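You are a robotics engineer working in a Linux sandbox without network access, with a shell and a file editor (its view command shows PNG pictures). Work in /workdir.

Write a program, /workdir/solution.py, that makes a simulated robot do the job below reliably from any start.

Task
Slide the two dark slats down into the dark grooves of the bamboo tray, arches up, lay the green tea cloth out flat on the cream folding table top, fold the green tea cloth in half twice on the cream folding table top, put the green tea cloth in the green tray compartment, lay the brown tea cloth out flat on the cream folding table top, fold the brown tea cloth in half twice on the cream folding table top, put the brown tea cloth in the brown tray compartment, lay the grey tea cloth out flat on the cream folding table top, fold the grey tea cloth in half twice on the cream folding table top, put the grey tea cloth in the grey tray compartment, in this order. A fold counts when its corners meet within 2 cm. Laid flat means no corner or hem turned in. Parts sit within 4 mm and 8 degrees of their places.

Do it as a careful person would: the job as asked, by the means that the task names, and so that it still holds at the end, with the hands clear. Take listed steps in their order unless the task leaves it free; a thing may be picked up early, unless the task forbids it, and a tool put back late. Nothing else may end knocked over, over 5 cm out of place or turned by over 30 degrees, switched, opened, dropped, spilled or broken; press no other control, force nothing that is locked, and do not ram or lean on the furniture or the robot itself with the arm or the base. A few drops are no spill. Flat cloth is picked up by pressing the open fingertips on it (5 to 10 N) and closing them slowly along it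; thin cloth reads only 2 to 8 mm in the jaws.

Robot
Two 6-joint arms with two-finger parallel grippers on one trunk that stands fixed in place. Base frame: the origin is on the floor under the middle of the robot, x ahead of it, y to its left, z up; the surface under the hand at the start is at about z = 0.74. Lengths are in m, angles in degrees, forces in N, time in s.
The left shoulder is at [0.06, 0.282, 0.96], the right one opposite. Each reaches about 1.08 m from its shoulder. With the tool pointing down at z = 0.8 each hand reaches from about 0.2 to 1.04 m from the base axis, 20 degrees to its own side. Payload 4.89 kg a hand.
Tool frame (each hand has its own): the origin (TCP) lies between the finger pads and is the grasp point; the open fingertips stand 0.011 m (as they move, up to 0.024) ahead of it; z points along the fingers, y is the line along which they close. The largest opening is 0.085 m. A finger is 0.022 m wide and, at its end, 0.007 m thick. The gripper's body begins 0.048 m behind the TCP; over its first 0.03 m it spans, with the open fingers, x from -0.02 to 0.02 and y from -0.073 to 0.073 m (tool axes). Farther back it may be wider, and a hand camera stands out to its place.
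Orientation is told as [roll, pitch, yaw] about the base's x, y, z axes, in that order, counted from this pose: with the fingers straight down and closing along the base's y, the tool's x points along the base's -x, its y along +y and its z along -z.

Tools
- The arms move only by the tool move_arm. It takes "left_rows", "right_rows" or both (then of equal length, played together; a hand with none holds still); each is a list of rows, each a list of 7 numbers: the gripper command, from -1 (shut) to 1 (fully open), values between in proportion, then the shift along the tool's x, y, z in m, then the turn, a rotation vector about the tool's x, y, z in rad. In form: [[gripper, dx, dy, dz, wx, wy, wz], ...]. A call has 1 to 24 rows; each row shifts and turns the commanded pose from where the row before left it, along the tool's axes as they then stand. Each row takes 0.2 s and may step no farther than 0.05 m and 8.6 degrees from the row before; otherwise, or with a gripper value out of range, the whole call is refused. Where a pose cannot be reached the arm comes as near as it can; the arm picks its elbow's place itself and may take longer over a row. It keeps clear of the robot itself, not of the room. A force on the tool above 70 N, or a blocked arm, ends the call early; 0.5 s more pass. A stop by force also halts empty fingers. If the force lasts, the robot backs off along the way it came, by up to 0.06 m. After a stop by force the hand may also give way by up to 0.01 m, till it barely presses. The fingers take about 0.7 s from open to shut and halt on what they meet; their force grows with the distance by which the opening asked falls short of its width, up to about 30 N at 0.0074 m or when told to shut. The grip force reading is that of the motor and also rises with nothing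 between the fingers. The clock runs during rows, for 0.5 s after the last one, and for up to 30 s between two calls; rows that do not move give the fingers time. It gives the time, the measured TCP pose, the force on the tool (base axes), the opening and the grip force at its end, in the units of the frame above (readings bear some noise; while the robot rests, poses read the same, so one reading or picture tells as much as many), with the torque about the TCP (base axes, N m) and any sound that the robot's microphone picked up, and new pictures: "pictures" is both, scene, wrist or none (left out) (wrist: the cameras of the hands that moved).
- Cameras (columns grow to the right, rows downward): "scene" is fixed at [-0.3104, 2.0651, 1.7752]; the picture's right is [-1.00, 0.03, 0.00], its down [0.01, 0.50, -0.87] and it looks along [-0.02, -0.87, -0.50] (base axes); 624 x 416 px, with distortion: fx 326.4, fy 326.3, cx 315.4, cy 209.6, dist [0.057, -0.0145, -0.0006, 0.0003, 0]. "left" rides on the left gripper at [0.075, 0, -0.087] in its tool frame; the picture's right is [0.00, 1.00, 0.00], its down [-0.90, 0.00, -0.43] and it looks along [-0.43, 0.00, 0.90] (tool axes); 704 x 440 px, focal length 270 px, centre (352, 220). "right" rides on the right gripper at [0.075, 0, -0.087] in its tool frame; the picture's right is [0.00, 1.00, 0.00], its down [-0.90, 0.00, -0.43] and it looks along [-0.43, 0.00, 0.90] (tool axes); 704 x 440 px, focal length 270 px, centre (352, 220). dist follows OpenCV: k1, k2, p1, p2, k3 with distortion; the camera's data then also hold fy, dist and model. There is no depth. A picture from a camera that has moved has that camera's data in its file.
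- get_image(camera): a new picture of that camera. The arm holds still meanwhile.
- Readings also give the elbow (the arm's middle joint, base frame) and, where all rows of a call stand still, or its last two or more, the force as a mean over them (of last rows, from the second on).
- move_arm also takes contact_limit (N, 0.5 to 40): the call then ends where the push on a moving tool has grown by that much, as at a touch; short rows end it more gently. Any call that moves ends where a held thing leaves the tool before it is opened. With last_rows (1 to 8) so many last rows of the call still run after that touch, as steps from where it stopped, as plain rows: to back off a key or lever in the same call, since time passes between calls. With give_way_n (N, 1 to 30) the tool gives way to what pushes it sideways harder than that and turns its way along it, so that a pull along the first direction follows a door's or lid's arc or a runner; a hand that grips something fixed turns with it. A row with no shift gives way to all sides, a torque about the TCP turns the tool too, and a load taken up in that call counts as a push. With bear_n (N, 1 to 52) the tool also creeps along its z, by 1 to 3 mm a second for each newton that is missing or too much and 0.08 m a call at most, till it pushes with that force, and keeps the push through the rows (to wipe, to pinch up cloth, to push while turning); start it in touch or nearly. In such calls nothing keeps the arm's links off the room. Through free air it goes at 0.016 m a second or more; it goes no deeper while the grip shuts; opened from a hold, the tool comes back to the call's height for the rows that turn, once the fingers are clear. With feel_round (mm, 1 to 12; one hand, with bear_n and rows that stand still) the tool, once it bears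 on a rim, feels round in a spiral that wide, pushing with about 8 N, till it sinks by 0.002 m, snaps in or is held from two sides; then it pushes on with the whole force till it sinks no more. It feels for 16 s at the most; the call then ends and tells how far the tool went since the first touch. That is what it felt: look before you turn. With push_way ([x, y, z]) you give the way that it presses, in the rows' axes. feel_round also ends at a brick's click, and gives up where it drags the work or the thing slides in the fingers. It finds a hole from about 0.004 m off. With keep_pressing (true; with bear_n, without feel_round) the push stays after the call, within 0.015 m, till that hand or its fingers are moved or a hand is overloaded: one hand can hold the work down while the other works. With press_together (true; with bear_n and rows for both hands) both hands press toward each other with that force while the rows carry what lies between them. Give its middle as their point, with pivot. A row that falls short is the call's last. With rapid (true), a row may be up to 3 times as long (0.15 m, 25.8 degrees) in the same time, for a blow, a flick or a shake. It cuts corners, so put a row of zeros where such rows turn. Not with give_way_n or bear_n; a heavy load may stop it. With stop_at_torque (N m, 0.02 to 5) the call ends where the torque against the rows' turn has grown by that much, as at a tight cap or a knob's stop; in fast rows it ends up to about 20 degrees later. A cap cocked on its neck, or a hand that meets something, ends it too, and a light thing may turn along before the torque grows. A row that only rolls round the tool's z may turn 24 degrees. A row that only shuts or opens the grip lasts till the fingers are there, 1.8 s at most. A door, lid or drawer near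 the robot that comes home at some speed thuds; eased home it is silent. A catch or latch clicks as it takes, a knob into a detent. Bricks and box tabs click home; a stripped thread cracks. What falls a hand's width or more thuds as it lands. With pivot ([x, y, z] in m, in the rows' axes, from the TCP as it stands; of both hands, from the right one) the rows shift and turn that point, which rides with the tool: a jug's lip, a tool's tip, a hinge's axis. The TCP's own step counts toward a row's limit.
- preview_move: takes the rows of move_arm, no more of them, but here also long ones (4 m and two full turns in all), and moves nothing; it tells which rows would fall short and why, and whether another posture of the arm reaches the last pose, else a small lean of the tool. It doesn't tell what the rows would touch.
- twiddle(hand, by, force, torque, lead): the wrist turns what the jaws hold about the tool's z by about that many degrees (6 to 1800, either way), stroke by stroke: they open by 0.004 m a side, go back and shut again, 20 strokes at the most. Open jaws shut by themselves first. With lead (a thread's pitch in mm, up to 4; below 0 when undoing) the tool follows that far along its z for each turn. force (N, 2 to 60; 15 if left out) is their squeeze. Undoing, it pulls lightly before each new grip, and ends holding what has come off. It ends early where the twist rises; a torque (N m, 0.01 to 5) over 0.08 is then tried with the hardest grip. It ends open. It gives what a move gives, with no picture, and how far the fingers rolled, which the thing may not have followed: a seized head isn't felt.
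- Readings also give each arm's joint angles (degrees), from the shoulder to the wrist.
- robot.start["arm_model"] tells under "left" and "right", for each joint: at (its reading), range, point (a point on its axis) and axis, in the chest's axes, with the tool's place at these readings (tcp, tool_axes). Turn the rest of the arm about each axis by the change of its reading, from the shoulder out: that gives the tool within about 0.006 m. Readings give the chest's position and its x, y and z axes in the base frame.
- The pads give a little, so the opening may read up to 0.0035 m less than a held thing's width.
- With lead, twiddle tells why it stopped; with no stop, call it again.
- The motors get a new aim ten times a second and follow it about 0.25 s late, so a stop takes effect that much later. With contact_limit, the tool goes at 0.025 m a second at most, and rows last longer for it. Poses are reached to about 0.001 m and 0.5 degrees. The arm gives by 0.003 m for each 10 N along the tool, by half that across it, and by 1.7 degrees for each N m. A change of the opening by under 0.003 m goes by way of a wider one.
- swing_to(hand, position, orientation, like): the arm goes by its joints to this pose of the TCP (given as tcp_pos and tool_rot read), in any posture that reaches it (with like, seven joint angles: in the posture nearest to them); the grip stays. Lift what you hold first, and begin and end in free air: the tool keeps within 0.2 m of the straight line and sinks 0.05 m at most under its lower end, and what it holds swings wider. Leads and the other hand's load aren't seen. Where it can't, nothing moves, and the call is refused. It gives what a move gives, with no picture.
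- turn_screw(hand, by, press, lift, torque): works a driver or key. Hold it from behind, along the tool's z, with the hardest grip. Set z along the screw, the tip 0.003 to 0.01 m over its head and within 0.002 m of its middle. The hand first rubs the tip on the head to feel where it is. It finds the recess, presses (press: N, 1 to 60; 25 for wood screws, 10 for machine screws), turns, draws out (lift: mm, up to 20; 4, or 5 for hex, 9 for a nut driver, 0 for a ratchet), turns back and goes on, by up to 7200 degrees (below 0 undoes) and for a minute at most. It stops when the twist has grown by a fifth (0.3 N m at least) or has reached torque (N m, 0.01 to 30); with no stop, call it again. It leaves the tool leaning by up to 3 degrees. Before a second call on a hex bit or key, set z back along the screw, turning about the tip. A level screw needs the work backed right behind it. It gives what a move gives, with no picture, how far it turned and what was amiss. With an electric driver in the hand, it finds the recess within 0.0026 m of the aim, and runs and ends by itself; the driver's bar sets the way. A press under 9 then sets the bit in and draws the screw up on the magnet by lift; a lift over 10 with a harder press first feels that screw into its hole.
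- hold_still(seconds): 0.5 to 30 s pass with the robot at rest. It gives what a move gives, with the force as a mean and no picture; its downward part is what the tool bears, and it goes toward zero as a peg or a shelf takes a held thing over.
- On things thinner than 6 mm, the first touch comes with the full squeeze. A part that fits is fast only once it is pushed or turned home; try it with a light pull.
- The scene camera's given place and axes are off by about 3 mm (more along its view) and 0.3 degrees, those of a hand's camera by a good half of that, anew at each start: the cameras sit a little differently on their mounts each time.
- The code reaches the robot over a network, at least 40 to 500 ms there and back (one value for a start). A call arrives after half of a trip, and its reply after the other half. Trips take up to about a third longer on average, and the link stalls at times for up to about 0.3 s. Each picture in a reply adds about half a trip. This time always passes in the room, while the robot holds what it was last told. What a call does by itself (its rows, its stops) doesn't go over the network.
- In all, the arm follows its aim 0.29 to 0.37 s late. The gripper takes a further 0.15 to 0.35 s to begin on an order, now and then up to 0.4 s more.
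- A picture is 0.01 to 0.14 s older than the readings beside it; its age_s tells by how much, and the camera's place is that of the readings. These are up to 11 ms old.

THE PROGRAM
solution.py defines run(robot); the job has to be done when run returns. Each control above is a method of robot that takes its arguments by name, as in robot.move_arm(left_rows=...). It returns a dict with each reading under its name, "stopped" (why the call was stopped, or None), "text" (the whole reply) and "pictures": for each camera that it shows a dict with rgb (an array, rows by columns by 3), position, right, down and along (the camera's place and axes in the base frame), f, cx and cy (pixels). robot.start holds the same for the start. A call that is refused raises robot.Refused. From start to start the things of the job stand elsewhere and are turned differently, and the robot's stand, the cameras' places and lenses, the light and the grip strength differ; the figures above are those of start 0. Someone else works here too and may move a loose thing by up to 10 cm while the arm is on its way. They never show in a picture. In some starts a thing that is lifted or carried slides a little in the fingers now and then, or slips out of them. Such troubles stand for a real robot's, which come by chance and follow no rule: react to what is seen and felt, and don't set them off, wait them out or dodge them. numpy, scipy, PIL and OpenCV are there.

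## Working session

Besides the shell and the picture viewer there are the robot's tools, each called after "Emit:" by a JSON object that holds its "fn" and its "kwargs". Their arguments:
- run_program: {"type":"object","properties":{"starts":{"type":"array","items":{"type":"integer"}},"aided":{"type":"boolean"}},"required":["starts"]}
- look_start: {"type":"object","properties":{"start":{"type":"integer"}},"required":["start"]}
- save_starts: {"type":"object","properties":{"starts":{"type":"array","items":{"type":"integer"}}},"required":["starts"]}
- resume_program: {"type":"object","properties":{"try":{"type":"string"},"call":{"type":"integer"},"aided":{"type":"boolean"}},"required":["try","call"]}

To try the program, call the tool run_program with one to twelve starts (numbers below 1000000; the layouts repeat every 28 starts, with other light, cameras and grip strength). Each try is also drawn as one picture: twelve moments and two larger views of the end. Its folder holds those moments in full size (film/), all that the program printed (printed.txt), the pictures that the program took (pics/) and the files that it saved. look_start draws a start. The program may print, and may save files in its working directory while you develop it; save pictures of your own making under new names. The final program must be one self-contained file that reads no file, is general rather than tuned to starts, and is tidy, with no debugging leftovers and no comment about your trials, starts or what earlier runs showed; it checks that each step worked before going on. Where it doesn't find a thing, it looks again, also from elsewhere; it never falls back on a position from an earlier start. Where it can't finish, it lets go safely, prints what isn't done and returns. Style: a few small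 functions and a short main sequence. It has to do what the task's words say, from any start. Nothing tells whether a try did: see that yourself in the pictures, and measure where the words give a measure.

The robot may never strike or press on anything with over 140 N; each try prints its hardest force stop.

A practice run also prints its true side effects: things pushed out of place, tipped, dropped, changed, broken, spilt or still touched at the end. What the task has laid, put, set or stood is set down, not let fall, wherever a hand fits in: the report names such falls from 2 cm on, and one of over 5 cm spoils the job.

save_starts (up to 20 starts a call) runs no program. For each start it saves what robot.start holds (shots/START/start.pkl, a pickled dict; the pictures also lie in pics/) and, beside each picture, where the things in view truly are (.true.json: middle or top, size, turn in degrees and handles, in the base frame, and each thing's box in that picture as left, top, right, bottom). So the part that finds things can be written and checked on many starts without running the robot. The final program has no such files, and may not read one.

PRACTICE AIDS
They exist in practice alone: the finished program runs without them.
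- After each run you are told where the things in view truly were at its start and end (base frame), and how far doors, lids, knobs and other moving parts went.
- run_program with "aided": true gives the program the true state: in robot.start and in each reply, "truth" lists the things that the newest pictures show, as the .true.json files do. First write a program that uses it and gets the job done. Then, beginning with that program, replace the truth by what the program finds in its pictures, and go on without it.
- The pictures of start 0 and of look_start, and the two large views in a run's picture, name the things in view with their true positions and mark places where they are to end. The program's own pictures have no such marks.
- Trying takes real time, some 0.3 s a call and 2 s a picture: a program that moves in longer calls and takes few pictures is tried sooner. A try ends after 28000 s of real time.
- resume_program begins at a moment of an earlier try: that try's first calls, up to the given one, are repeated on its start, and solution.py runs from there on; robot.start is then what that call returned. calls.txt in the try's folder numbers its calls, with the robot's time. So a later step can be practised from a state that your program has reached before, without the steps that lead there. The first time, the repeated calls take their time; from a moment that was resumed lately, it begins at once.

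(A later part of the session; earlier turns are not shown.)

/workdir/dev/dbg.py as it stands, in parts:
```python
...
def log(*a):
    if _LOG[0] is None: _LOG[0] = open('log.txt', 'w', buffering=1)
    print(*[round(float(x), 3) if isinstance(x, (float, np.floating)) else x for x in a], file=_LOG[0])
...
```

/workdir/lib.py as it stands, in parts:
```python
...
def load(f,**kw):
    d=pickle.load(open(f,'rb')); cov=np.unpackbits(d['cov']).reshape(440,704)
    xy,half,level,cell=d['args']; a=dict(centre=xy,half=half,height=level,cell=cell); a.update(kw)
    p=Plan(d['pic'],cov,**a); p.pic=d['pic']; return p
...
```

```bash
cd /workdir; cat dev/p5_fold.py dev/p6_main.py dev/dbg.py dev/e17.py; echo ------; sed -n '/^def fold_second/,/^def look_at_square/p' dev_bak10/p5_fold.py
```

```text
# ---------------------------------------------------------------- folding

def is_rectangle(cloth, angle, size):
    """Whether the layers lie on each other so that they fill a rectangle of that size."""
    if cloth.outline is None:
        return False
    box, corners = cloth.corners(angle)
    sides = np.array([dist(corners[k].xy, corners[k - 1].xy) for k in range(4)])
    log('rect?', (box.size * 1000).round(), (sides * 1000).round(), round(box.angle), cloth.area / box.size.prod())  #dbg
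    return np.all(np.abs(box.size - size) < 0.028) and cloth.area > 0.77 * box.size.prod()


def carried(p, old, new):
    """The pose that is to the new box as p is to the old one."""
    return np.r_[new.place(*old.local(p[:2])), p[2], p[3] + new.angle - old.angle, old.axes @ p[4:] @ new.axes]


def stepped(goals, old, new, steps):
    """Each hand's poses at these (forward, height, lean) from its place in the new box."""
    return {hand: [leaning(shifted(carried(p, old, new), forward * new.axes[0], height), lean * new.axes[0])
                   for forward, height, lean in steps] for hand, p in goals.items()}


def hang_over_edge(arms, scene, goals, old, new, length):
    """Lifts the pinched cloth till it hangs, and lowers its hem beyond the table's front edge, before the new box."""
    out = new.place(scene.table.size[1] / 2 + 0.035 - scene.table.local(new.centre)[1], 0)
    frames = [Box(old.centre + share * (out - old.centre), old.angle + share * (new.angle - old.angle), old.size)
              for share in np.linspace(0, 1, 4)]
    ways = {hand: [raised(carried(p, old, frame), length + 0.025) for frame in frames] for hand, p in goals.items()}
    return arms.move({hand: way + [raised(way[-1], -0.025 - length / 2)] for hand, way in ways.items()}, step=0.035)


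def double(arms, scene, goals, line, new, force):
    """Lifts the cloth by its fold line till both halves hang, and draws it down on to the table with that line at the new box."""
    if len(pinch(arms, goals, force=force)) < len(goals):
        return False
    if len(goals) == 1:
        hang_over_edge(arms, scene, goals, line, new, 0.11)
        observe(arms, scene, goals, 'hang')  #dbg
        slope = ((0.1, 0.045, 25), (0.04, 0.02, 43))
    else:
        arms.move({hand: [raised(p, 0.135)] for hand, p in goals.items()}, step=0.03)
        arms.move(stepped(goals, line, new, [(0.205, 0.135, 0)]))
        slope = ((0.14, 0.095, 10), (0.09, 0.06, 25), (0.05, 0.028, 43))
    if not arms.move(stepped(goals, line, new, slope + ((0.02, 0.011, 43), (0, 0.008, 43))), step=0.03):
        return False
    observe(arms, scene, goals, 'laid')  #dbg
    if len(holding(arms, goals)) < len(goals):
        return False
    arms.play({hand: [shifted(arms.aim[hand], 0.005 * k * new.axes[0], 0.005 * k) for k in (0.3, 0.7, 1, 1, 1)] for hand in goals},
              dict.fromkeys(goals, 0.014))
    return arms.move(stepped(goals, line, new, ((-0.03, 0.013, 43), (-0.04, 0.033, 43))), step=0.01)


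def fold_first(arms, scene, cloth):
    """Doubles the flat cloth between the middles of its left and right hems; gives the strip if it is neat."""
    corners = cloth.corners(scene.spot.angle)[1]
    hems = {'right': cloth.arc(corners[0], corners[3]), 'left': cloth.arc(corners[1], corners[2])}
    middles = {hand: hem[np.argmin(np.abs(np.linalg.norm(hem - hem[0], axis=1) - np.linalg.norm(hem - hem[-1], axis=1)))]
               for hand, hem in hems.items()}
    along = unit(middles['left'] - middles['right'])
    line = Box((middles['left'] + middles['right']) / 2, bearing(along) - 90, (SIDE, SIDE))
    goals = edge_poses(scene, {'right': middles['right'] + 0.014 * along, 'left': middles['left'] - 0.014 * along})
    if goals: draw(cloth.plan.name, cloth, list(goals.values()))  #dbg
    if not goals:
        lift_by_one(arms, scene, cloth, cloth.sharp_points())
    elif double(arms, scene, goals, line, Box(scene.spot.place(0.01, 0.105), scene.spot.angle - 90, line.size), 7):
        strip = look_at_cloth(arms, scene, scene.spot.place(0.01, 0.04), 0.36)
        return strip if is_rectangle(strip, scene.spot.angle, (SIDE, SIDE / 2)) else None
    put_down(arms, scene)


def open_corner(points):
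    """The corner of the box round those of the points that lie far out along both axes."""
    near = points[np.linalg.norm(points - points[np.argmax(points.sum(1))], axis=1) < 0.025]
    return near.max(0)


def sight_lower_end(arms, scene, frame, corner):
    """The frame shifted so that this corner in it is at the open corner of the half that lies on the table."""
    pic = arms.picture('right')
    covered = np.zeros(pic['rgb'].shape[:2], np.uint8)
    covered[250:] = 1
    plan = Plan(pic, covered, frame.place(*corner), 0.08, 0.004)
    ahead = frame.local(plan.xy)[..., 0] > frame.local(arms.aim['right'][:2])[0] + 0.025
    cells = blob(plan.dyed(scene.colour) & ahead & scene.table.holds(plan.xy, -0.004), 5, 2)
    name = keep('lower', pic=pic, cov=np.packbits(covered), args=(frame.place(*corner), 0.08, 0.004, 0.001), frame=vars(frame), corner=corner)  #dbg
    if cells.sum() < 200:
        log(name, 'lower none')  #dbg
        return frame
    miss = open_corner(frame.local(plan.xy[cells])) - corner
    log(name, 'lower', (miss * 1000).round(1))  #dbg
    return Box(frame.place(*np.clip(miss, -0.035, 0.035)), frame.angle, frame.size)


def fold_over(arms, scene, goals, line, corner):
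    """Hangs the strip by its end, lays its lower half on the table and swings the held end back on to the other one."""
    new = Box(scene.spot.place(-0.06, 0.087), scene.spot.angle + 90, line.size)
    if len(pinch(arms, goals, force=10)) < len(goals) or not hang_over_edge(arms, scene, goals, line, new, 0.2):
        return False
    observe(arms, scene, goals, 'hang')  #dbg
    for steps in (((0.07, 0.085, 0), (-0.137, 0.06, 0), (-0.102, 0.075, 0), (-0.067, 0.078, 0)),
                  ((-0.037, 0.062, 0), (-0.019, 0.036, 0), (-0.012, 0.022, 0))):
        if not arms.move(stepped(goals, line, new, steps), step=0.025, rest=1):
            return False
        new = sight_lower_end(arms, scene, new, corner)
        observe(arms, scene, goals, 'swing')  #dbg
    arms.move(stepped(goals, line, new, ((-0.013, 0.02, 0), (-PINCH / 2, 0.006, 0))), step=0.008, rest=1)
    sight_lower_end(arms, scene, new, corner); observe(arms, scene, goals, 'down')  #dbg
    gaps = np.r_[0, 0, 0, np.linspace(0, PINCH + 0.004, 8)[1:], [PINCH + 0.004] * 2]
    press(arms, gaps, dict.fromkeys(goals, np.outer(np.r_[0, 0, gaps[:-2]] / 2, new.axes[0])), 2.5)
    observe(arms, scene, goals, 'open')  #dbg
    return True


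def fold_second(arms, scene, strip):
    """Doubles the strip across its middle; gives the square if it is neat."""
    box, corners = strip.corners(scene.spot.angle)
    angle = bearing(corners[1].xy + corners[2].xy - corners[0].xy - corners[3].xy)
    line = Box(np.mean([tip.xy for tip in corners], 0), angle + 180, box.size)
    if METHOD:
        row = line.place(np.arange(0.16, 0, -0.001), 0)
        line.centre = row[strip.plan.at(strip.depth, row) > 0.0005][0] - (0.0155 + PINCH / 2) * line.axes[0]
    row = line.place(0, np.arange(-0.1, 0.1, 0.001))
    row = row[strip.plan.at(strip.depth, row) > 0.009]
    line.centre = row.mean(0)
    goals = {'right': tilted(line.centre, angle + 90, 0)}
    if METHOD < 2: arms.travel({'left': pose(scene.spot.place(0.2, 0.07), 0.13, scene.spot.angle - 180)})
    for lean in range(6, 40, 2) if METHOD == 2 else ():
        goals = {'right': tilted(row[-6], angle + 90, 0), 'left': tilted(row[3], angle - 90, lean)}
        front = Box(scene.spot.place(-0.06, 0.23), scene.spot.angle + 90, line.size)
        if min(room_between(goals, PINCH), room_between({hand: raised(carried(p, line, front), 0.1) for hand, p in goals.items()}, 0) + 0.012) > 0.017:
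            break
    draw(strip.plan.name, strip, list(goals.values())); log('room', [reaches(h, p) for h, p in goals.items()])  #dbg
    if (fold_over(arms, scene, goals, line, open_corner(line.local(strip.outline))) if METHOD
            else double(arms, scene, goals, line, Box(scene.spot.place(-0.06, 0), scene.spot.angle + 90, line.size), 10)):
        return look_at_square(arms, scene)
    put_down(arms, scene)


def look_at_square(arms, scene):
    square = look_at_cloth(arms, scene, scene.spot.place(-0.045, 0.07), 0.28)
    side_photo(arms, scene, square)  #dbg
    return square if is_rectangle(square, scene.spot.angle, (SIDE / 2, SIDE / 2)) or square.outline is not None else None


def take_folded(arms, scene, square):
    """Pins the folded cloth with one finger and scoops up its last fold with the other; True if all layers are held."""
    arms.travel({'left': scene.park['left']})
    sight_tray(arms, scene, scene.places[scene.colour])
    for _ in range(3):
        arms.travel({'left': scene.park['left']})
        box = box_round(square.outline, scene.spot.angle + 90)
        row = box.place(np.arange(-0.1, 0.1, 0.001), 0)
        edge = row[square.plan.at(square.depth, row) > 0.0005][0]
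        goal = pose(edge + (PINCH / 2 - 0.004) * box.axes[0], 0.003, box.angle - 90, 5 * box.axes[0])
        draw(square.plan.name, square, [goal])  #dbg
        approach(arms, {'right': goal}, PINCH)
        nip(arms, {'right': 0.5 * box.axes[0]}, PINCH, 8)
        if arms.width('right') > 2 * HOLDING:
            return arms.move({'right': [raised(arms.aim['right'], 0.15)]}, step=0.03)
        arms.move({'right': [raised(arms.aim['right'], -0.016)]})
        let_go(arms, ['right'])
        square = look_at_square(arms, scene)
        if not square:
            break
    return False


def put_in_tray(arms, scene):
    """Draws the hanging square over the tray's rim into its compartment, with the fingers trailing."""
    tray, along = scene.tray, scene.places[scene.colour]
    path = [pose(tray.place(across, along), height, tray.angle - 90, lean * tray.axes[0]) for across, height, lean in
            ((0.125, 0.15, 0), (0.08, 0.11, 7), (0.025, 0.07, 13), (-0.02, 0.038, 20), (-0.037, 0.024, 20), (-0.035, 0.016, 20))]
    if lay(arms, {'right': path}) and holding(arms, ['right']):
        let_go(arms, ['right'], 0.018)
        arms.move({'right': [shifted(path[-1], -0.015 * tray.axes[0], 0.02)]}, step=0.01)
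    put_down(arms, scene)


def stripes(plan):
    ridges = cv2.morphologyEx(-plan.dark, cv2.MORPH_TOPHAT, disc(5))
    return opened(plan.seen & (ridges > 0.3) & ~plan.tint('bamboo'), 1)


def is_in_tray(arms, scene):
    """Whether the cloth lies within its compartment with its stripes straight and side by side."""
    room = Box(scene.tray.place(0, scene.places[scene.colour]), scene.tray.angle, (TRAY[0] - 0.012, PITCH - 0.015))
    plan = look(arms, 'right', room.centre, OVERHEAD, room.angle, 0.2, FLOOR)
    lines = stripes(plan) & room.holds(plan.xy)
    slope = np.gradient(cv2.GaussianBlur(lines * 1., (0, 0), 2))
    slope = slope[0] + 1j * slope[1]
    order = abs((slope ** 2).sum()) / max(1e-9, (abs(slope) ** 2).sum())
    spilt = opened(plan.tint(scene.colour) & room.holds(plan.xy, 0.04) & (np.abs(room.local(plan.xy)[..., 0]) > TRAY[0] / 2), 3)
    log(plan.name, 'intray', lines.sum(), order, spilt.sum())  #dbg
    return lines.sum() > 400 and order > 0.75 and spilt.sum() < 50


# ---------------------------------------------------------------- the job

class Scene:
    """What has been found so far."""

    def __init__(self):
        self.basket = self.home = None


def put_away(arms, scene, colour):
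    """Lays that cloth out, folds it twice and puts it in its compartment; what comes out untidy is done again."""
    scene.colour, scene.is_new = colour, True
    laid = None
    for _ in range(12):
        laid = fetch(arms, scene) if laid is None else []
        cloth = flatten(arms, scene, laid)
        if cloth is None:
            laid = None
            continue
        log('FLAT', arms.reply['time_s'])  #dbg
        strip = fold_first(arms, scene, cloth)
        square = strip and fold_second(arms, scene, strip)
        log('FOLDED', bool(strip), bool(square), arms.reply['time_s'])  #dbg
        if square and take_folded(arms, scene, square):
            put_in_tray(arms, scene)
            if is_in_tray(arms, scene):
                log('PLACED', arms.reply['time_s'])  #dbg
                return
            laid = None
    raise Trouble(f'the {colour} cloth does not come out neatly folded')


def survey_table(arms, scene):
    """Finds the table and the basket, and draws the basket up beside the tray."""
    find_table(arms, scene)
    plan_work(scene)
    find_basket(arms, scene, scene.tray.place(0.25, 0.04))
    scene.home = scene.basket
    slide_basket(arms, scene, scene.near, 1, 0.1)


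def put_basket_back(arms, scene):
    slide_basket(arms, scene, scene.near, -1, 0.13)
    slide_basket(arms, scene, scene.home, 1, 0.1)
import os, re, sys, time, pickle
np.set_printoptions(precision=3, suppress=True, linewidth=200)
_LOG = [None, 0]
def START(): return int(re.search(r'start(\d+)', os.getcwd()).group(1))
def log(*a):
    if _LOG[0] is None: _LOG[0] = open('log.txt', 'w', buffering=1)
    print(*[round(float(x), 3) if isinstance(x, (float, np.floating)) else x for x in a], file=_LOG[0])
def log_call(s, paths, rows, t0, s0):
    s.calls += 1
    m = f"  #{s.calls} t{s.reply['time_s']:.0f} n{len(list(rows.values())[0])} {s.reply['time_s']-s0:.1f}/{time.time()-t0:.0f}s"
    for h in paths:
        w = s.where(h); e = np.round((w[:3] - s.aim[h][:3]) * 1000).astype(int)
        m += f" {h[0].upper()} {w[0]:.3f} {w[1]:.3f} h{w[2]-TABLE_Z:.3f} y{w[3]:.0f} l{np.hypot(*w[4:]):.0f}" + (f" e{e}" if abs(e).max() > 2 else '') + f" w{s.width(h)*1000:.1f}"
        if np.linalg.norm(s.force(h)) > 2: m += f" F{s.force(h)}"
    n = len(next(iter(paths.values())))
    room = min(room_between({h: paths[h][k] if h in paths else s.aim[h] for h in SHOULDER}, 0.04) for k in range(n))
    if room < 0.0: m += f' ROOM {room:.3f}'
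    if s.reply['stopped']: m += ' STOP ' + s.reply['stopped'][11:100]
    log(m)
def keep(tag, **data):
    _LOG[1] += 1
    for v in data.values():
        if isinstance(v, dict) and 'rgb' in v: pass
    pickle.dump(data, open(f'k{_LOG[1]:03d}_{tag}.pkl', 'wb'))
    return f'k{_LOG[1]:03d}_{tag}'
def draw(name, cloth, marks=(), corners=()):
    pl = cloth.plan; im = pl.rgb * (205 / np.percentile(pl.rgb[pl.seen], 88)); im[~pl.seen] *= 0.6
    im = np.ascontiguousarray(np.clip(im, 0, 255).astype(np.uint8)[..., ::-1])
    P = lambda xy: tuple(int(v) for v in np.round((np.array(xy)[:2] - pl.origin) / pl.cell))
    if cloth.outline is not None:
        for p in cloth.outline[::4]: im[P(p)[1], P(p)[0]] = (0, 255, 255)
    for c in corners:
        col = (0, 0, 255) if c.score > 0.45 else (255, 0, 0)
        cv2.putText(im, f'{min(c.score,.99):.2f}'[1:], P(c.xy + 0.022 * unit(c.xy - cloth.outline.mean(0)) + [-0.014, 0.005]), 0, 0.55, col, 2)
    for m in marks:
        if len(m) == 6:
            c = m[:2] - 0.011 * unit(m[4:]) * min(1, np.hypot(*m[4:]) / 10)
            for sg in (1, -1): q = c + sg * (PINCH / 2 + 0.0035) * heading(m[3] + 90); cv2.line(im, P(q - 0.011 * heading(m[3])), P(q + 0.011 * heading(m[3])), (255, 0, 255), 2)
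        else: cv2.circle(im, P(m), 4, (255, 0, 255), 2)
    cv2.imwrite(name + '.jpg', im)
def truth(reply, name): return [x for x in reply['truth'] if x['name'] == name]
METHOD = 0
def observe(arms, scene, goals, tag):
    if len(goals) == 1:
        if tag == 'hang':
            p = pose(scene.spot.place(0.05, 0.07), 0.055, scene.spot.angle - 180, -45 * scene.spot.axes[0])
            arms.move({'left': [p]}, {'left': OPEN}, step=0.07, turn=17, rapid=True, rest=2)
        else: log(keep('obs_' + tag, pic=arms.picture('left')))
    if tag in ('hang', 'laid', 'open') and (len(goals) == 1 or dist(*goals.values()) < 0.15): log(keep('own_' + tag, pic=arms.picture('right')))
def side_photo(arms, scene, sq):
    if sq.outline is None: return
    box = box_round(sq.outline, 45)
    if box.size[1] > 0.18: return
    p = pose(box.place(-0.025, box.size[1] / 2 - 0.015), 0.045, box.angle - 90, -45 * box.axes[1])
    arms.travel({'left': p}, {'left': OPEN}, clear=0.08); arms.move({'left': [p]}, rest=1); log(keep('front', pic=arms.picture('left'), box=vars(box)))
    arms.travel({'left': scene.park['left']})
    p = pose(box.place(-box.size[0] / 2 + 0.02, 0.025), 0.062, box.angle, 45 * box.axes[0])
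    arms.travel({'right': p}, {'right': OPEN}, clear=0.09); arms.move({'right': [p]}, rest=1); log(keep('side', pic=arms.picture('right'), box=vars(box)))
CAP = 1e9
class Cap(Exception): pass
def check_time(arms):
    if arms.reply['time_s'] > CAP: raise Cap()

ORDER = list(range(237, 249))

def run(robot):
    global CAP, METHOD, is_in_tray, is_flat
    A = Arms(robot); sc = Scene(); n = ORDER.index(START()) if START() in ORDER else 1
    CAP = 800; log(time.ctime())
    real, flat = is_in_tray, is_flat
    is_in_tray = lambda *a: real(*a) or True
    is_flat = lambda cloth, angle, slack: flat(cloth, angle, min(1, 0.5 + 2 * slack))
    find_tray(A, sc)
    try:
        survey_table(A, sc)
        for k, colour in enumerate(COLOURS):
            METHOD = (n + k) % 3
            log('VARIANT', METHOD, 0)
            if A.reply['time_s'] < 700: put_away(A, sc, colour)
    except (Cap, Trouble) as e:
        log('END', repr(e)); print(repr(e))
    log(time.ctime())
------
def fold_second(arms, scene, strip):
    """Doubles the strip across its middle, with the hands leaning apart; gives the square if it is neat."""
    box, corners = strip.corners(scene.spot.angle)
    front, back = (corners[0].xy + corners[1].xy) / 2, (corners[2].xy + corners[3].xy) / 2
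    line = Box((front + back) / 2, bearing(corners[1].xy + corners[2].xy - corners[0].xy - corners[3].xy), box.size)
    globals()['LAYERS'] = 4  #dbg
    row = line.place(OFFSET, np.arange(-0.1, 0.1, 0.001))
    row = row[strip.plan.at(strip.depth, row) > 0.009]
    for lean in range(6, 40, 2):
        goals = {'right': tilted(row[5], line.angle + 90, 0), 'left': tilted(row[-1], line.angle - 90, lean)}
        if room_between(goals, PINCH) > 0.017:
            break
    draw(strip.plan.name, strip, list(goals.values())); log('room', lean, [reaches(h, p) for h, p in goals.items()])  #dbg
    if double(arms, scene, goals, -line.axes[0], scene.spot.local(line.centre)[0] + (0.06, 0.04, 0.0)[STYLE], 10, GAP):
        return look_at_square(arms, scene)


def look_at_square(arms, scene):
```

```bash
cd /workdir; sed -n '1,/^def fold_second/p' dev_bak10/p5_fold.py; sed -n '/^def look_at_square/,/^def stripes/p' dev_bak10/p5_fold.py; cat dev/e16.py; cat summ2.py; cat zoom.py; cat lst.py; cat crop.py
```

```text
# ---------------------------------------------------------------- folding

def is_rectangle(cloth, angle, size):
    """Whether the layers lie on each other so that they fill a rectangle of that size."""
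    if cloth.outline is None:
        return False
    box, corners = cloth.corners(angle)
    sides = np.array([dist(corners[k].xy, corners[k - 1].xy) for k in range(4)])
    log('rect?', (box.size * 1000).round(), (sides * 1000).round(), round(box.angle), cloth.area / box.size.prod())  #dbg
    return np.all(np.abs(box.size - size) < 0.028) and cloth.area > 0.77 * box.size.prod()


def set_down(arms, paths, way, lean, style=0):
    """Lays the hanging cloth down along the paths with the fingers trailing, and draws them off it forward."""
    lean = (lean, 15, 43)[style]
    if style:
        low = (0.002, -0.002)[style - 1] - 0.003 * (style == 1 and LAYERS == 2)
        paths = {hand: path[:3] + [shifted(path[-1], -0.04 * way, 0.03), shifted(path[-1], -0.018 * way, 0.005), raised(path[-1], low)]
                 for hand, path in paths.items()}
    paths = {hand: [leaning(p, -lean * way * min(1, k / 3)) for k, p in enumerate(path)] for hand, path in paths.items()}
    if not lay(arms, paths) or len(holding(arms, paths)) < len(paths):
        return False
    if style == 0:
        let_go(arms, paths, 0.018)
        return arms.move({hand: [shifted(path[-1], 0.015 * way, 0.02)] for hand, path in paths.items()}, step=0.01)
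    gap = (0.024, 0.014)[style - 1]
    across = np.r_[way * np.cos(np.radians(lean)), -np.sin(np.radians(lean)), 0, 0, 0] * gap / 2 * (1, -1)[style - 1]
    arms.play({hand: [path[-1] + across * k for k in ((0, 0, 0.3, 0.7, 1), (0.3, 0.7, 1, 1, 1))[style - 1]] for hand, path in paths.items()},
              dict.fromkeys(paths, gap))
    return arms.move({hand: [shifted(arms.aim[hand], 0.04 * way), shifted(arms.aim[hand], 0.05 * way, 0.02)] for hand in paths}, step=0.008)


def double(arms, scene, goals, way, reach, force, gap=PINCH):
    """Lifts the cloth by the line between the two poses till both halves hang, and lays it down that far that way."""
    if len(pinch(arms, goals, gap=gap, force=force)) == 2:
        middle = np.mean([p[:2] for p in goals.values()], 0)
        goals = {hand: shifted(p, 0.0015 * unit(middle - p[:2])) for hand, p in goals.items()}
        paths = {hand: lay_path(shifted(p, reach * way, 0.006), way, 0.11, 0.05) for hand, p in goals.items()}
        if arms.move({hand: [raised(p, 0.13)] for hand, p in goals.items()}, step=0.03) and set_down(arms, paths, way, 30, STYLE):
            return True
    put_down(arms, scene)
    return False


def fold_first(arms, scene, cloth):
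    """Doubles the flat cloth between the middles of its left and right hems; gives the strip if it is neat."""
    corners = cloth.corners(scene.spot.angle)[1]
    hems = {'right': cloth.arc(corners[0], corners[3]), 'left': cloth.arc(corners[1], corners[2])}
    middles = {hand: hem[np.argmin(np.abs(np.linalg.norm(hem - hem[0], axis=1) - np.linalg.norm(hem - hem[-1], axis=1)))]
               for hand, hem in hems.items()}
    along = unit(middles['left'] - middles['right'])
    goals = edge_poses(scene, {'right': middles['right'] + 0.014 * along, 'left': middles['left'] - 0.014 * along})
    if goals: draw(cloth.plan.name, cloth, list(goals.values()))  #dbg
    reach = 0.085 - scene.spot.local(middles['right'])[1]
    globals()['LAYERS'] = 2  #dbg
    if not goals:
        lift_by_one(arms, scene, cloth, cloth.sharp_points())
    elif double(arms, scene, goals, heading(bearing(along) + 90), reach, 7):
        strip = look_at_cloth(arms, scene, scene.spot.place(0.02, 0.03), 0.36)
        side_photo(arms, scene, strip)  #dbg
        return strip if is_rectangle(strip, scene.spot.angle, (SIDE, SIDE / 2)) else None


def fold_second(arms, scene, strip):
def look_at_square(arms, scene):
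    square = look_at_cloth(arms, scene, scene.spot.place(0.01, 0.03), 0.28)
    side_photo(arms, scene, square)  #dbg
    return square if is_rectangle(square, scene.spot.angle, (SIDE / 2, SIDE / 2)) else None


def take_folded(arms, scene, square):
    """Pins the folded cloth with one finger and scoops up its last fold with the other; True if all layers are held."""
    arms.travel({'left': scene.park['left']})
    sight_tray(arms, scene, scene.places[scene.colour])
    for _ in range(3):
        arms.travel({'left': scene.park['left']})
        box = box_round(square.outline, scene.spot.angle)
        row = box.place(np.arange(-0.1, 0.1, 0.001), 0)
        edge = row[square.plan.at(square.depth, row) > 0.0005][0]
        goal = pose(edge + (PINCH / 2 - 0.004) * box.axes[0], 0.003, box.angle - 90, 5 * box.axes[0])
        draw(square.plan.name, square, [goal])  #dbg
        approach(arms, {'right': goal}, PINCH)
        nip(arms, {'right': SCOOP * box.axes[0]}, PINCH, 8)
        if arms.width('right') > 2 * HOLDING:
            return arms.move({'right': [raised(arms.aim['right'], 0.15)]}, step=0.03)
        arms.move({'right': [raised(arms.aim['right'], -0.016)]})
        let_go(arms, ['right'])
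        square = look_at_square(arms, scene)
        if not square:
            break
    return False


def put_in_tray(arms, scene):
    """Draws the hanging square over the tray's rim into its compartment."""
    tray, along = scene.tray, scene.places[scene.colour]
    path = [pose(tray.place(across, along), height, tray.angle - 90) for across, height in
            ((0.125, 0.15), (0.08, 0.11), (0.025, 0.07), (-0.02, 0.038), (-0.037, 0.024), (-0.035, 0.016))]
    if not set_down(arms, {'right': path}, -tray.axes[0], 20):
        put_down(arms, scene)


def stripes(plan):

ORDER = list(range(225, 237))

def run(robot):
    global set_slat, CAP, SCOOP, STYLE, OFFSET, GAP
    A = Arms(robot); sc = Scene(); n = ORDER.index(START()); real = set_slat; count = [0]
    CAP = 780; log(time.ctime())
    def tampered(arms, tray, along):
        count[0] += 1; here = arms.aim['right']; h = here[2] - TABLE_Z
        def drop(u, v, yaw, lean):
            p = pose(tray.place(u, v), h, tray.angle + yaw); arms.move({'right': [p]})
            if lean: arms.move({'right': [pose(p, 0.05, p[3], lean * heading(p[3] + 90))]})
            arms.grip(['right'], 0.03); arms.move({'right': [raised(arms.aim['right'], 0.06)]}); log('DROPPED'); return False
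        if count[0] == 1: return drop(0, tray.local(here[:2])[1] - 0.008, 0, -30 if n % 2 else 30)
        return real(arms, tray, along)
    set_slat = tampered
    find_tray(A, sc)
    try:
        if n < 4: seat_slats(A, sc)
    except Trouble as e:
        print(e); log('SLATFAIL')
    try:
        survey_table(A, sc)
        for k, colour in enumerate(COLOURS):
            STYLE = (n + k) % 3; GAP = (0.035, 0.05)[n // 3 % 2]; OFFSET = 0.01 * (STYLE == 0)
            log('VARIANT', STYLE, GAP)
            if A.reply['time_s'] < 680: put_away(A, sc, colour)
    except (Cap, Trouble) as e:
        log('END', repr(e)); print(repr(e))
    log(time.ctime())
import sys,re,glob
run=sys.argv[1]
for d in sorted(glob.glob(f'runs/{run}_start*')):
    out=[]; lifts=0
    for l in open(d+'/log.txt'):
        l=l.strip()
        m=re.match(r'k(\d+)_left area',l)
        if m: last=m[1]
        if l.startswith(('pair','single')): lifts+=1
        if l.startswith('VARIANT'): out.append('\n   '+l)
        if l.startswith('FLAT'): out.append(f'[{lifts}] FLAT@{float(l.split()[1]):.0f}'); lifts=0
        if l.startswith('rect?'):
            t=re.findall(r'\[([^\]]*)\]',l); out.append('k'+last+' '+'x'.join(v.rstrip('.') for v in t[0].split())+' '+l.split()[-1])
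        if l.startswith(('PLACED','END','SLATFAIL','SEATED')): out.append(l[:40])
        if 'intray' in l: out.append('tray '+l.split()[3])
        if l.startswith('FOLDED'): out.append(l.split()[1][0]+l.split()[2][0]+';')
        if 'stray' in l: out.append('stray')
    print('==',d[-3:],' '.join(out), f'[{lifts}]')
#!/usr/bin/env python3
# zoom.py out cols half px run_start/kNNN ... : table-aligned close maps
import os,sys,glob,pickle,numpy as np,cv2
sys.path.insert(0,'/workdir')
def project(pic, points):
    rel = points - pic['position']; depth = np.maximum(rel @ pic['along'], 1e-3)
    return np.stack([pic['cx'] + pic['f'] * (rel @ pic['right']) / depth, pic['cy'] + pic['f'] * (rel @ pic['down']) / depth], -1) - 0.5
out,cols,half,n=sys.argv[1],int(sys.argv[2]),float(sys.argv[3]),int(sys.argv[4]); ims=[]
for f in sys.argv[5:]:
  for g0 in sorted(glob.glob(f'runs/{f}*.pkl')):
    d=pickle.load(open(g0,'rb')); pic=d['pic']; ax=np.array([[1,1],[-1,1]])/2**.5
    g=np.stack(np.meshgrid(np.linspace(-half,half,n),np.linspace(half,-half,n)),-1)
    c0=np.array(d['xy'] if 'xy' in d else d['args'][0])[:2]
    if os.path.exists(g0[:-4]+'.scene'):
        import off; cl=off.load(g0)[0]
        if cl.outline is not None: c0=off.S.box_round(cl.outline,45).centre
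    xy=c0+g@ax
    im=cv2.remap(pic['rgb'],project(pic,np.dstack([xy,np.full(xy.shape[:2],0.742+d.get('h',0))])).astype(np.float32),None,cv2.INTER_CUBIC)[...,::-1].astype(float)
    im=np.clip(im*215/np.percentile(im,90),0,255).astype(np.uint8).copy()
    for k in np.arange(0,n,0.02*n/2/half): cv2.line(im,(int(k),n-7),(int(k),n),(0,0,255))
    cv2.putText(im,g0[5:-4].replace('_start',' s'),(3,14),0,0.5,(0,255,255),1); ims.append(im)
while len(ims)%cols: ims.append(ims[0]*0)
cv2.imwrite(out,np.vstack([np.hstack(ims[i:i+cols]) for i in range(0,len(ims),cols)]))
import re,glob,sys
def events(run):
    "list of dicts with flat, strip, square, side, tray picture names"
    out=[]
    for d in sorted(glob.glob(f'/workdir/runs/{run}_start*')):
        last=None; cur=None; var=None; side=None
        for l in open(d+'/log.txt'):
            m=re.match(r'(k\d+)_left area',l); n=d.split('/')[-1]
            if m: last=f'{n}/{m[1]}'; side=None
            if l.startswith('VARIANT'): var=l.split()[1:]
            if l.startswith('FLAT'): cur={'flat':last,'var':var}; out.append(cur)
            m=re.match(r'(k\d+)_side',l)
            if m: side=f'{n}/{m[1]}'
            if l.startswith('rect?') and cur is not None:
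                key='square' if 'strip' in cur else 'strip'
                if key not in cur:
                    cur[key]=last
                    if side: cur['side'+('2' if key=='square' else '1')]=side
            m=re.match(r'(k\d+)_right intray',l)
            if m: cur['tray']=f'{n}/{m[1]}'
    return out
if __name__=='__main__':
    E=events(sys.argv[1]); a,b=int(sys.argv[2]),int(sys.argv[3]); keys=sys.argv[4:]
    if keys[0].startswith('v='): E=[e for e in E if e['var'][0]==keys[0][2:]]; keys=keys[1:]
    print(' '.join(e[k] for e in E[a:b] for k in keys if k in e))
import sys,glob,pickle,numpy as np,cv2,os
if os.path.exists('/workdir/v/a.jpg'): os.remove('/workdir/v/a.jpg')
cols=int(sys.argv[1]); x0,y0,x1,y1=map(int,sys.argv[2].split(',')); s=float(sys.argv[3]); ims=[]
for a in sys.argv[4:]:
  for f in sorted(glob.glob(f'/workdir/runs/{a}*.pkl')):
    im=pickle.load(open(f,'rb'))['pic']['rgb'][y0:y1,x0:x1][::-1,::-1].astype(float); im=255*np.clip(im*0.9/np.percentile(im,97),0,1)**0.75
    im=cv2.resize(im[...,::-1].astype(np.uint8),None,fx=s,fy=s,interpolation=cv2.INTER_CUBIC); cv2.putText(im,f[14:-4].replace('_start',' s'),(3,14),0,0.5,(0,255,255),1); ims.append(im)
while len(ims)%cols: ims.append(ims[0]*0)
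cv2.imwrite('/workdir/v/a.jpg',np.vstack([np.hstack(ims[i:i+cols]) for i in range(0,len(ims),cols)]))
```

```bash
cd /workdir; python3 summ2.py 020 | cut -c1-230; rm -f v/a.jpg; python3 zoom.py v/a.jpg 6 0.1 300 $(python3 lst.py 020 0 30 square)
```

```text
== 225 SLATFAIL 
   VARIANT 0 0.035 [2] FLAT@432 k049 257x127 0.921 k051 130x134 0.914 TT; tray 0.841 PLACED 530.2 
   VARIANT 1 0.035 [2] FLAT@672 k062 259x127 0.896 k064 159x132 0.873 TF; END Cap() [2]
== 226 SEATED 122.8 SLATFAIL 
   VARIANT 1 0.035 END Cap() [8]
== 227 SEATED 122.7 SEATED 161.8 
   VARIANT 2 0.035 [2] FLAT@287 k030 251x130 0.903 k032 130x128 0.912 TT; tray 0.516 stray [9] FLAT@724 k054 255x126 0.91 k057 156x128 0.834 TF; END Cap() [0]
== 228 SEATED 122.8 SEATED 314.3 
   VARIANT 0 0.05 [4] FLAT@544 k049 253x128 0.894 k051 151x141 0.763 TF; END Cap() [6]
== 229 
   VARIANT 1 0.05 [2] FLAT@161 k013 255x126 0.927 k015 136x132 0.909 TT; k018 138x132 0.883 tray 0.828 PLACED 289.7 
   VARIANT 2 0.05 [2] FLAT@439 k028 259x131 0.879 k030 159x130 0.833 TF; END Cap() [9]
== 230 
   VARIANT 2 0.05 [2] FLAT@148 k014 251x127 0.914 k017 165x135 0.764 TF; [6] FLAT@426 k028 255x132 0.924 k030 134x131 0.922 TT; tray 0.814 PLACED 519.0 
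   VARIANT 0 0.05 [2] FLAT@646 k041 252x124 0.906 k043 134x137 0.836 TT; tray 0.878 PLACED 734.9 
   VARIANT 1 0.05 [0]
== 231 
   VARIANT 0 0.035 [7] FLAT@303 k018 256x136 0.912 k020 183x150 0.7 TF; [6] FLAT@571 k031 253x131 0.883 k033 136x225 0.706 TF; END Cap() [5]
== 232 
   VARIANT 1 0.035 [3] FLAT@208 k013 254x136 0.911 k015 133x140 0.907 TT; tray 0.591 stray [7] FLAT@618 k033 256x130 0.903 k036 130x133 0.868 TT; tray 0.868 PLACED 735.4 
   VARIANT 2 0.035 
   VARIANT 0 0.035 [0]
== 233 
   VARIANT 2 0.035 [3] FLAT@168 k014 254x128 0.914 k016 122x134 0.918 TT; tray 0.861 PLACED 259.9 
   VARIANT 0 0.035 [2] FLAT@387 k028 263x129 0.864 k030 163x138 0.815 TF; [10] FLAT@774 k047 255x123 0.926 k049 132x129 0.926 TT; tray 0.844 PLACED 859.5 
   VARIANT 1 0.035 [0]
== 234 
   VARIANT 0 0.05 [2] FLAT@151 k011 254x139 0.917 k013 139x141 0.891 TT; tray 0.84 PLACED 254.2 
   VARIANT 1 0.05 [6] FLAT@544 k028 259x134 0.885 k030 149x142 0.833 TT; tray 0.859 PLACED 657.4 
   VARIANT 2 0.05 END Cap() [2]
== 235 
   VARIANT 1 0.05 [4] FLAT@230 k017 256x127 0.887 k019 134x133 0.847 TT; tray 0.479 stray [4] FLAT@534 k035 257x126 0.887 k037 142x120 0.917 TT; k040 142x121 0.904 k042 145x121 0.897 k044 145x121 0.904 END Cap() [3]
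== 236 
   VARIANT 2 0.05 [3] FLAT@206 k014 250x128 0.926 k016 130x129 0.919 TT; tray 0.831 PLACED 309.4 
   VARIANT 0 0.05 [5] FLAT@590 k033 253x125 0.934 k035 133x142 0.867 TT; tray 0.868 PLACED 691.5 
   VARIANT 1 0.05 [0]
```

View /workdir/v/a.jpg

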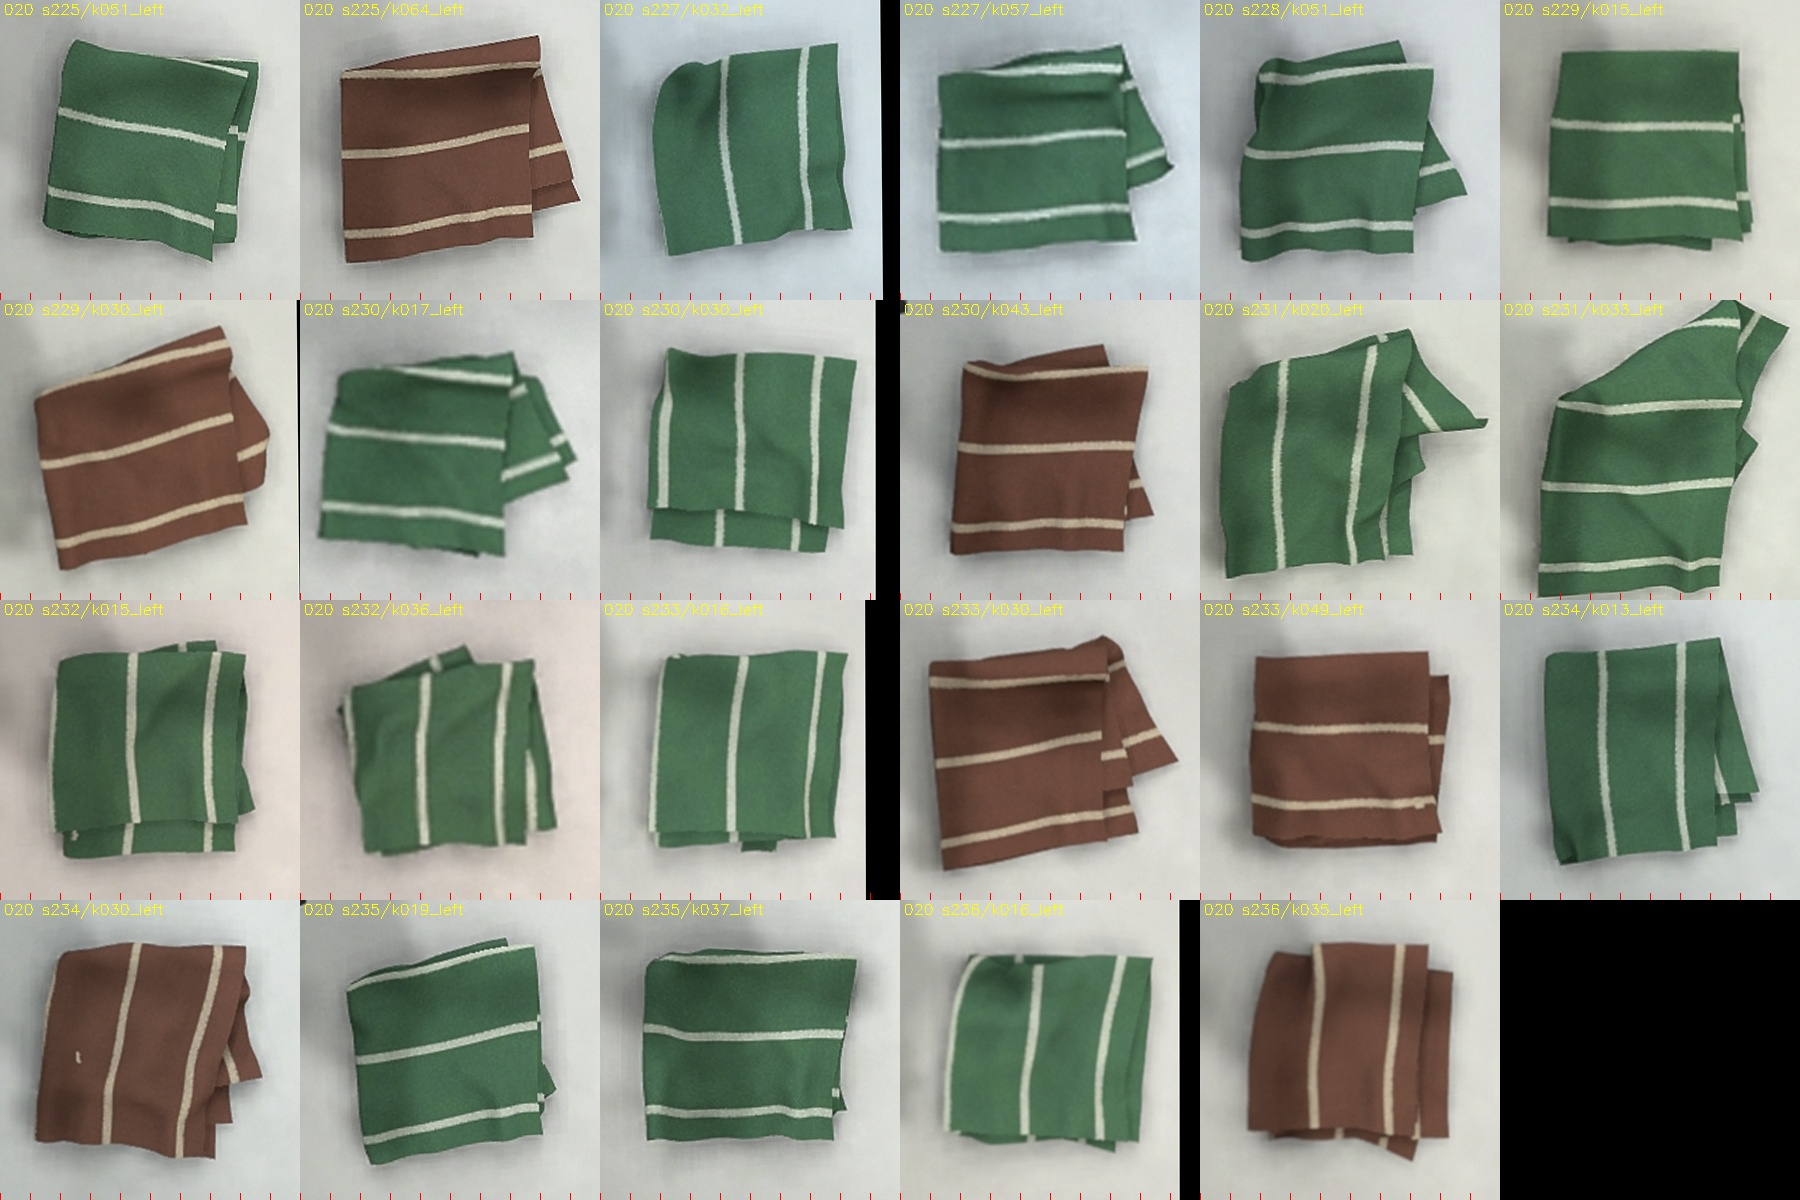

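```bash
cd /workdir; rm -f v/a.jpg; python3 zoom.py v/a.jpg 6 0.1 300 $(python3 lst.py 021 0 30 v=0 square tray); python3 - <<E
import pickle,glob
f=sorted(glob.glob('/workdir/runs/020_start233/k016*.pkl'))[0]
d=pickle.load(open(f,'rb'))
for t in d['truth']: 
    if 'cloth' in t['name']: print(t)
E
```

```text
{'name': 'green tea cloth', 'centre': [0.731, 0.217, 0.748], 'corners': [[0.733, 0.132, 0.749], [0.814, 0.22, 0.745], [0.733, 0.31, 0.748], [0.653, 0.222, 0.756]], 'top_z': 0.765}
{'name': 'brown tea cloth', 'centre': [1.014, 0.332, 0.758], 'corners': [[0.901, 0.346, 0.745], [1.017, 0.231, 0.756], [1.12, 0.334, 0.745], [1.012, 0.442, 0.745]], 'top_z': 0.784}
{'name': 'grey tea cloth', 'centre': [1.136, 0.214, 0.761], 'corners': [[1.062, 0.256, 0.747], [1.144, 0.118, 0.753], [1.235, 0.205, 0.745], [1.137, 0.317, 0.745]], 'top_z': 0.79}
```

View /workdir/v/a.jpg

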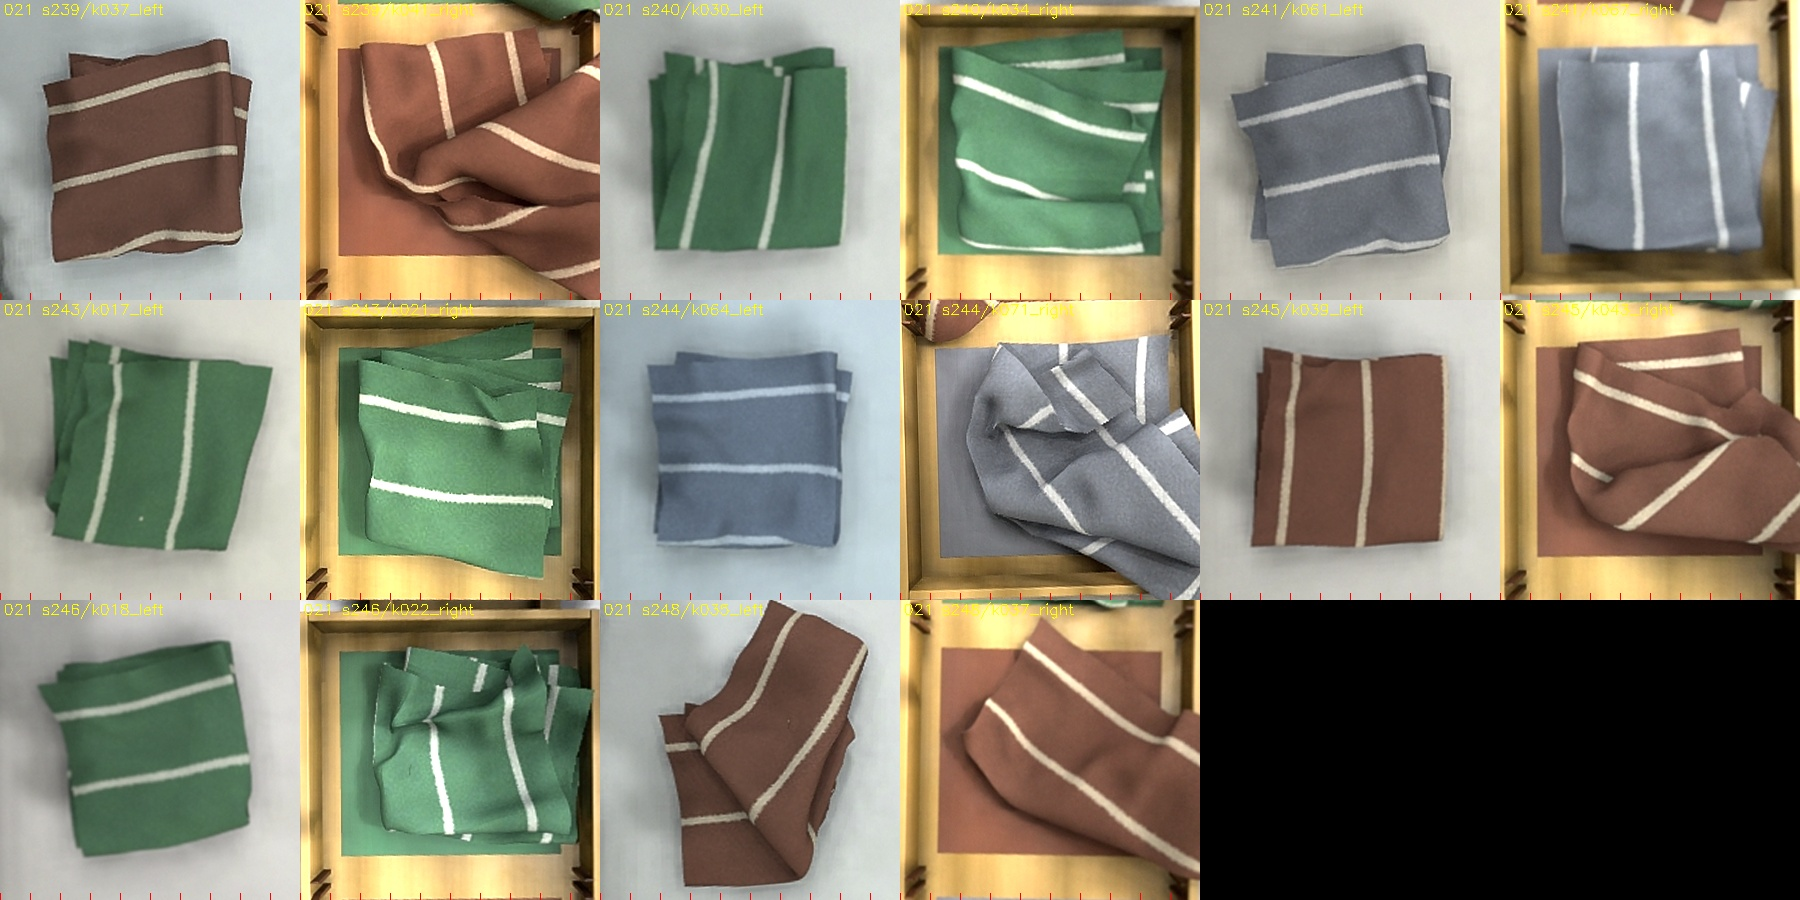

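```bash
cd /workdir; python3 - <<'E'
import re,glob
for run in ('019','020','021'):
  for d in sorted(glob.glob(f'runs/{run}_start*')):
    L=open(d+'/log.txt').read().split('\n')
    for i,l in enumerate(L):
        if 'intray' in l:
            j=i
            while not L[j].startswith('FOLDED'): j-=1
            ws=[]; seen=False
            for m in L[j:i]:
                if m.startswith('pinch'): seen=True; ws.append('P'+re.search(r': ([\d.]+)',m)[1])
                elif seen:
                    q=re.search(r' R .*?h([\d.]+) y(-?\d+) l(\d+).*? w([\d.]+)',m)
                    if q and float(q[4])<12: ws.append(f'{q[4]}@{q[1]}')
            var=[x for x in L[:i] if x.startswith('VARIANT')][-1].split()[1]
            print(run,d[-3:],'v'+var,l.split()[0][:4],l.split()[3],l.split()[4],' '.join(ws))
E
grep -h '^room' runs/020*/log.txt | sort | uniq -c
```

```text
      5 room 12 [np.True_, np.True_]
     10 room 14 [np.True_, np.True_]
      6 room 16 [np.True_, np.True_]
      2 room 6 [np.True_, np.True_]Traceback (most recent call last):
  File "<stdin>", line 15, in <module>
IndexError: list index out of range
```

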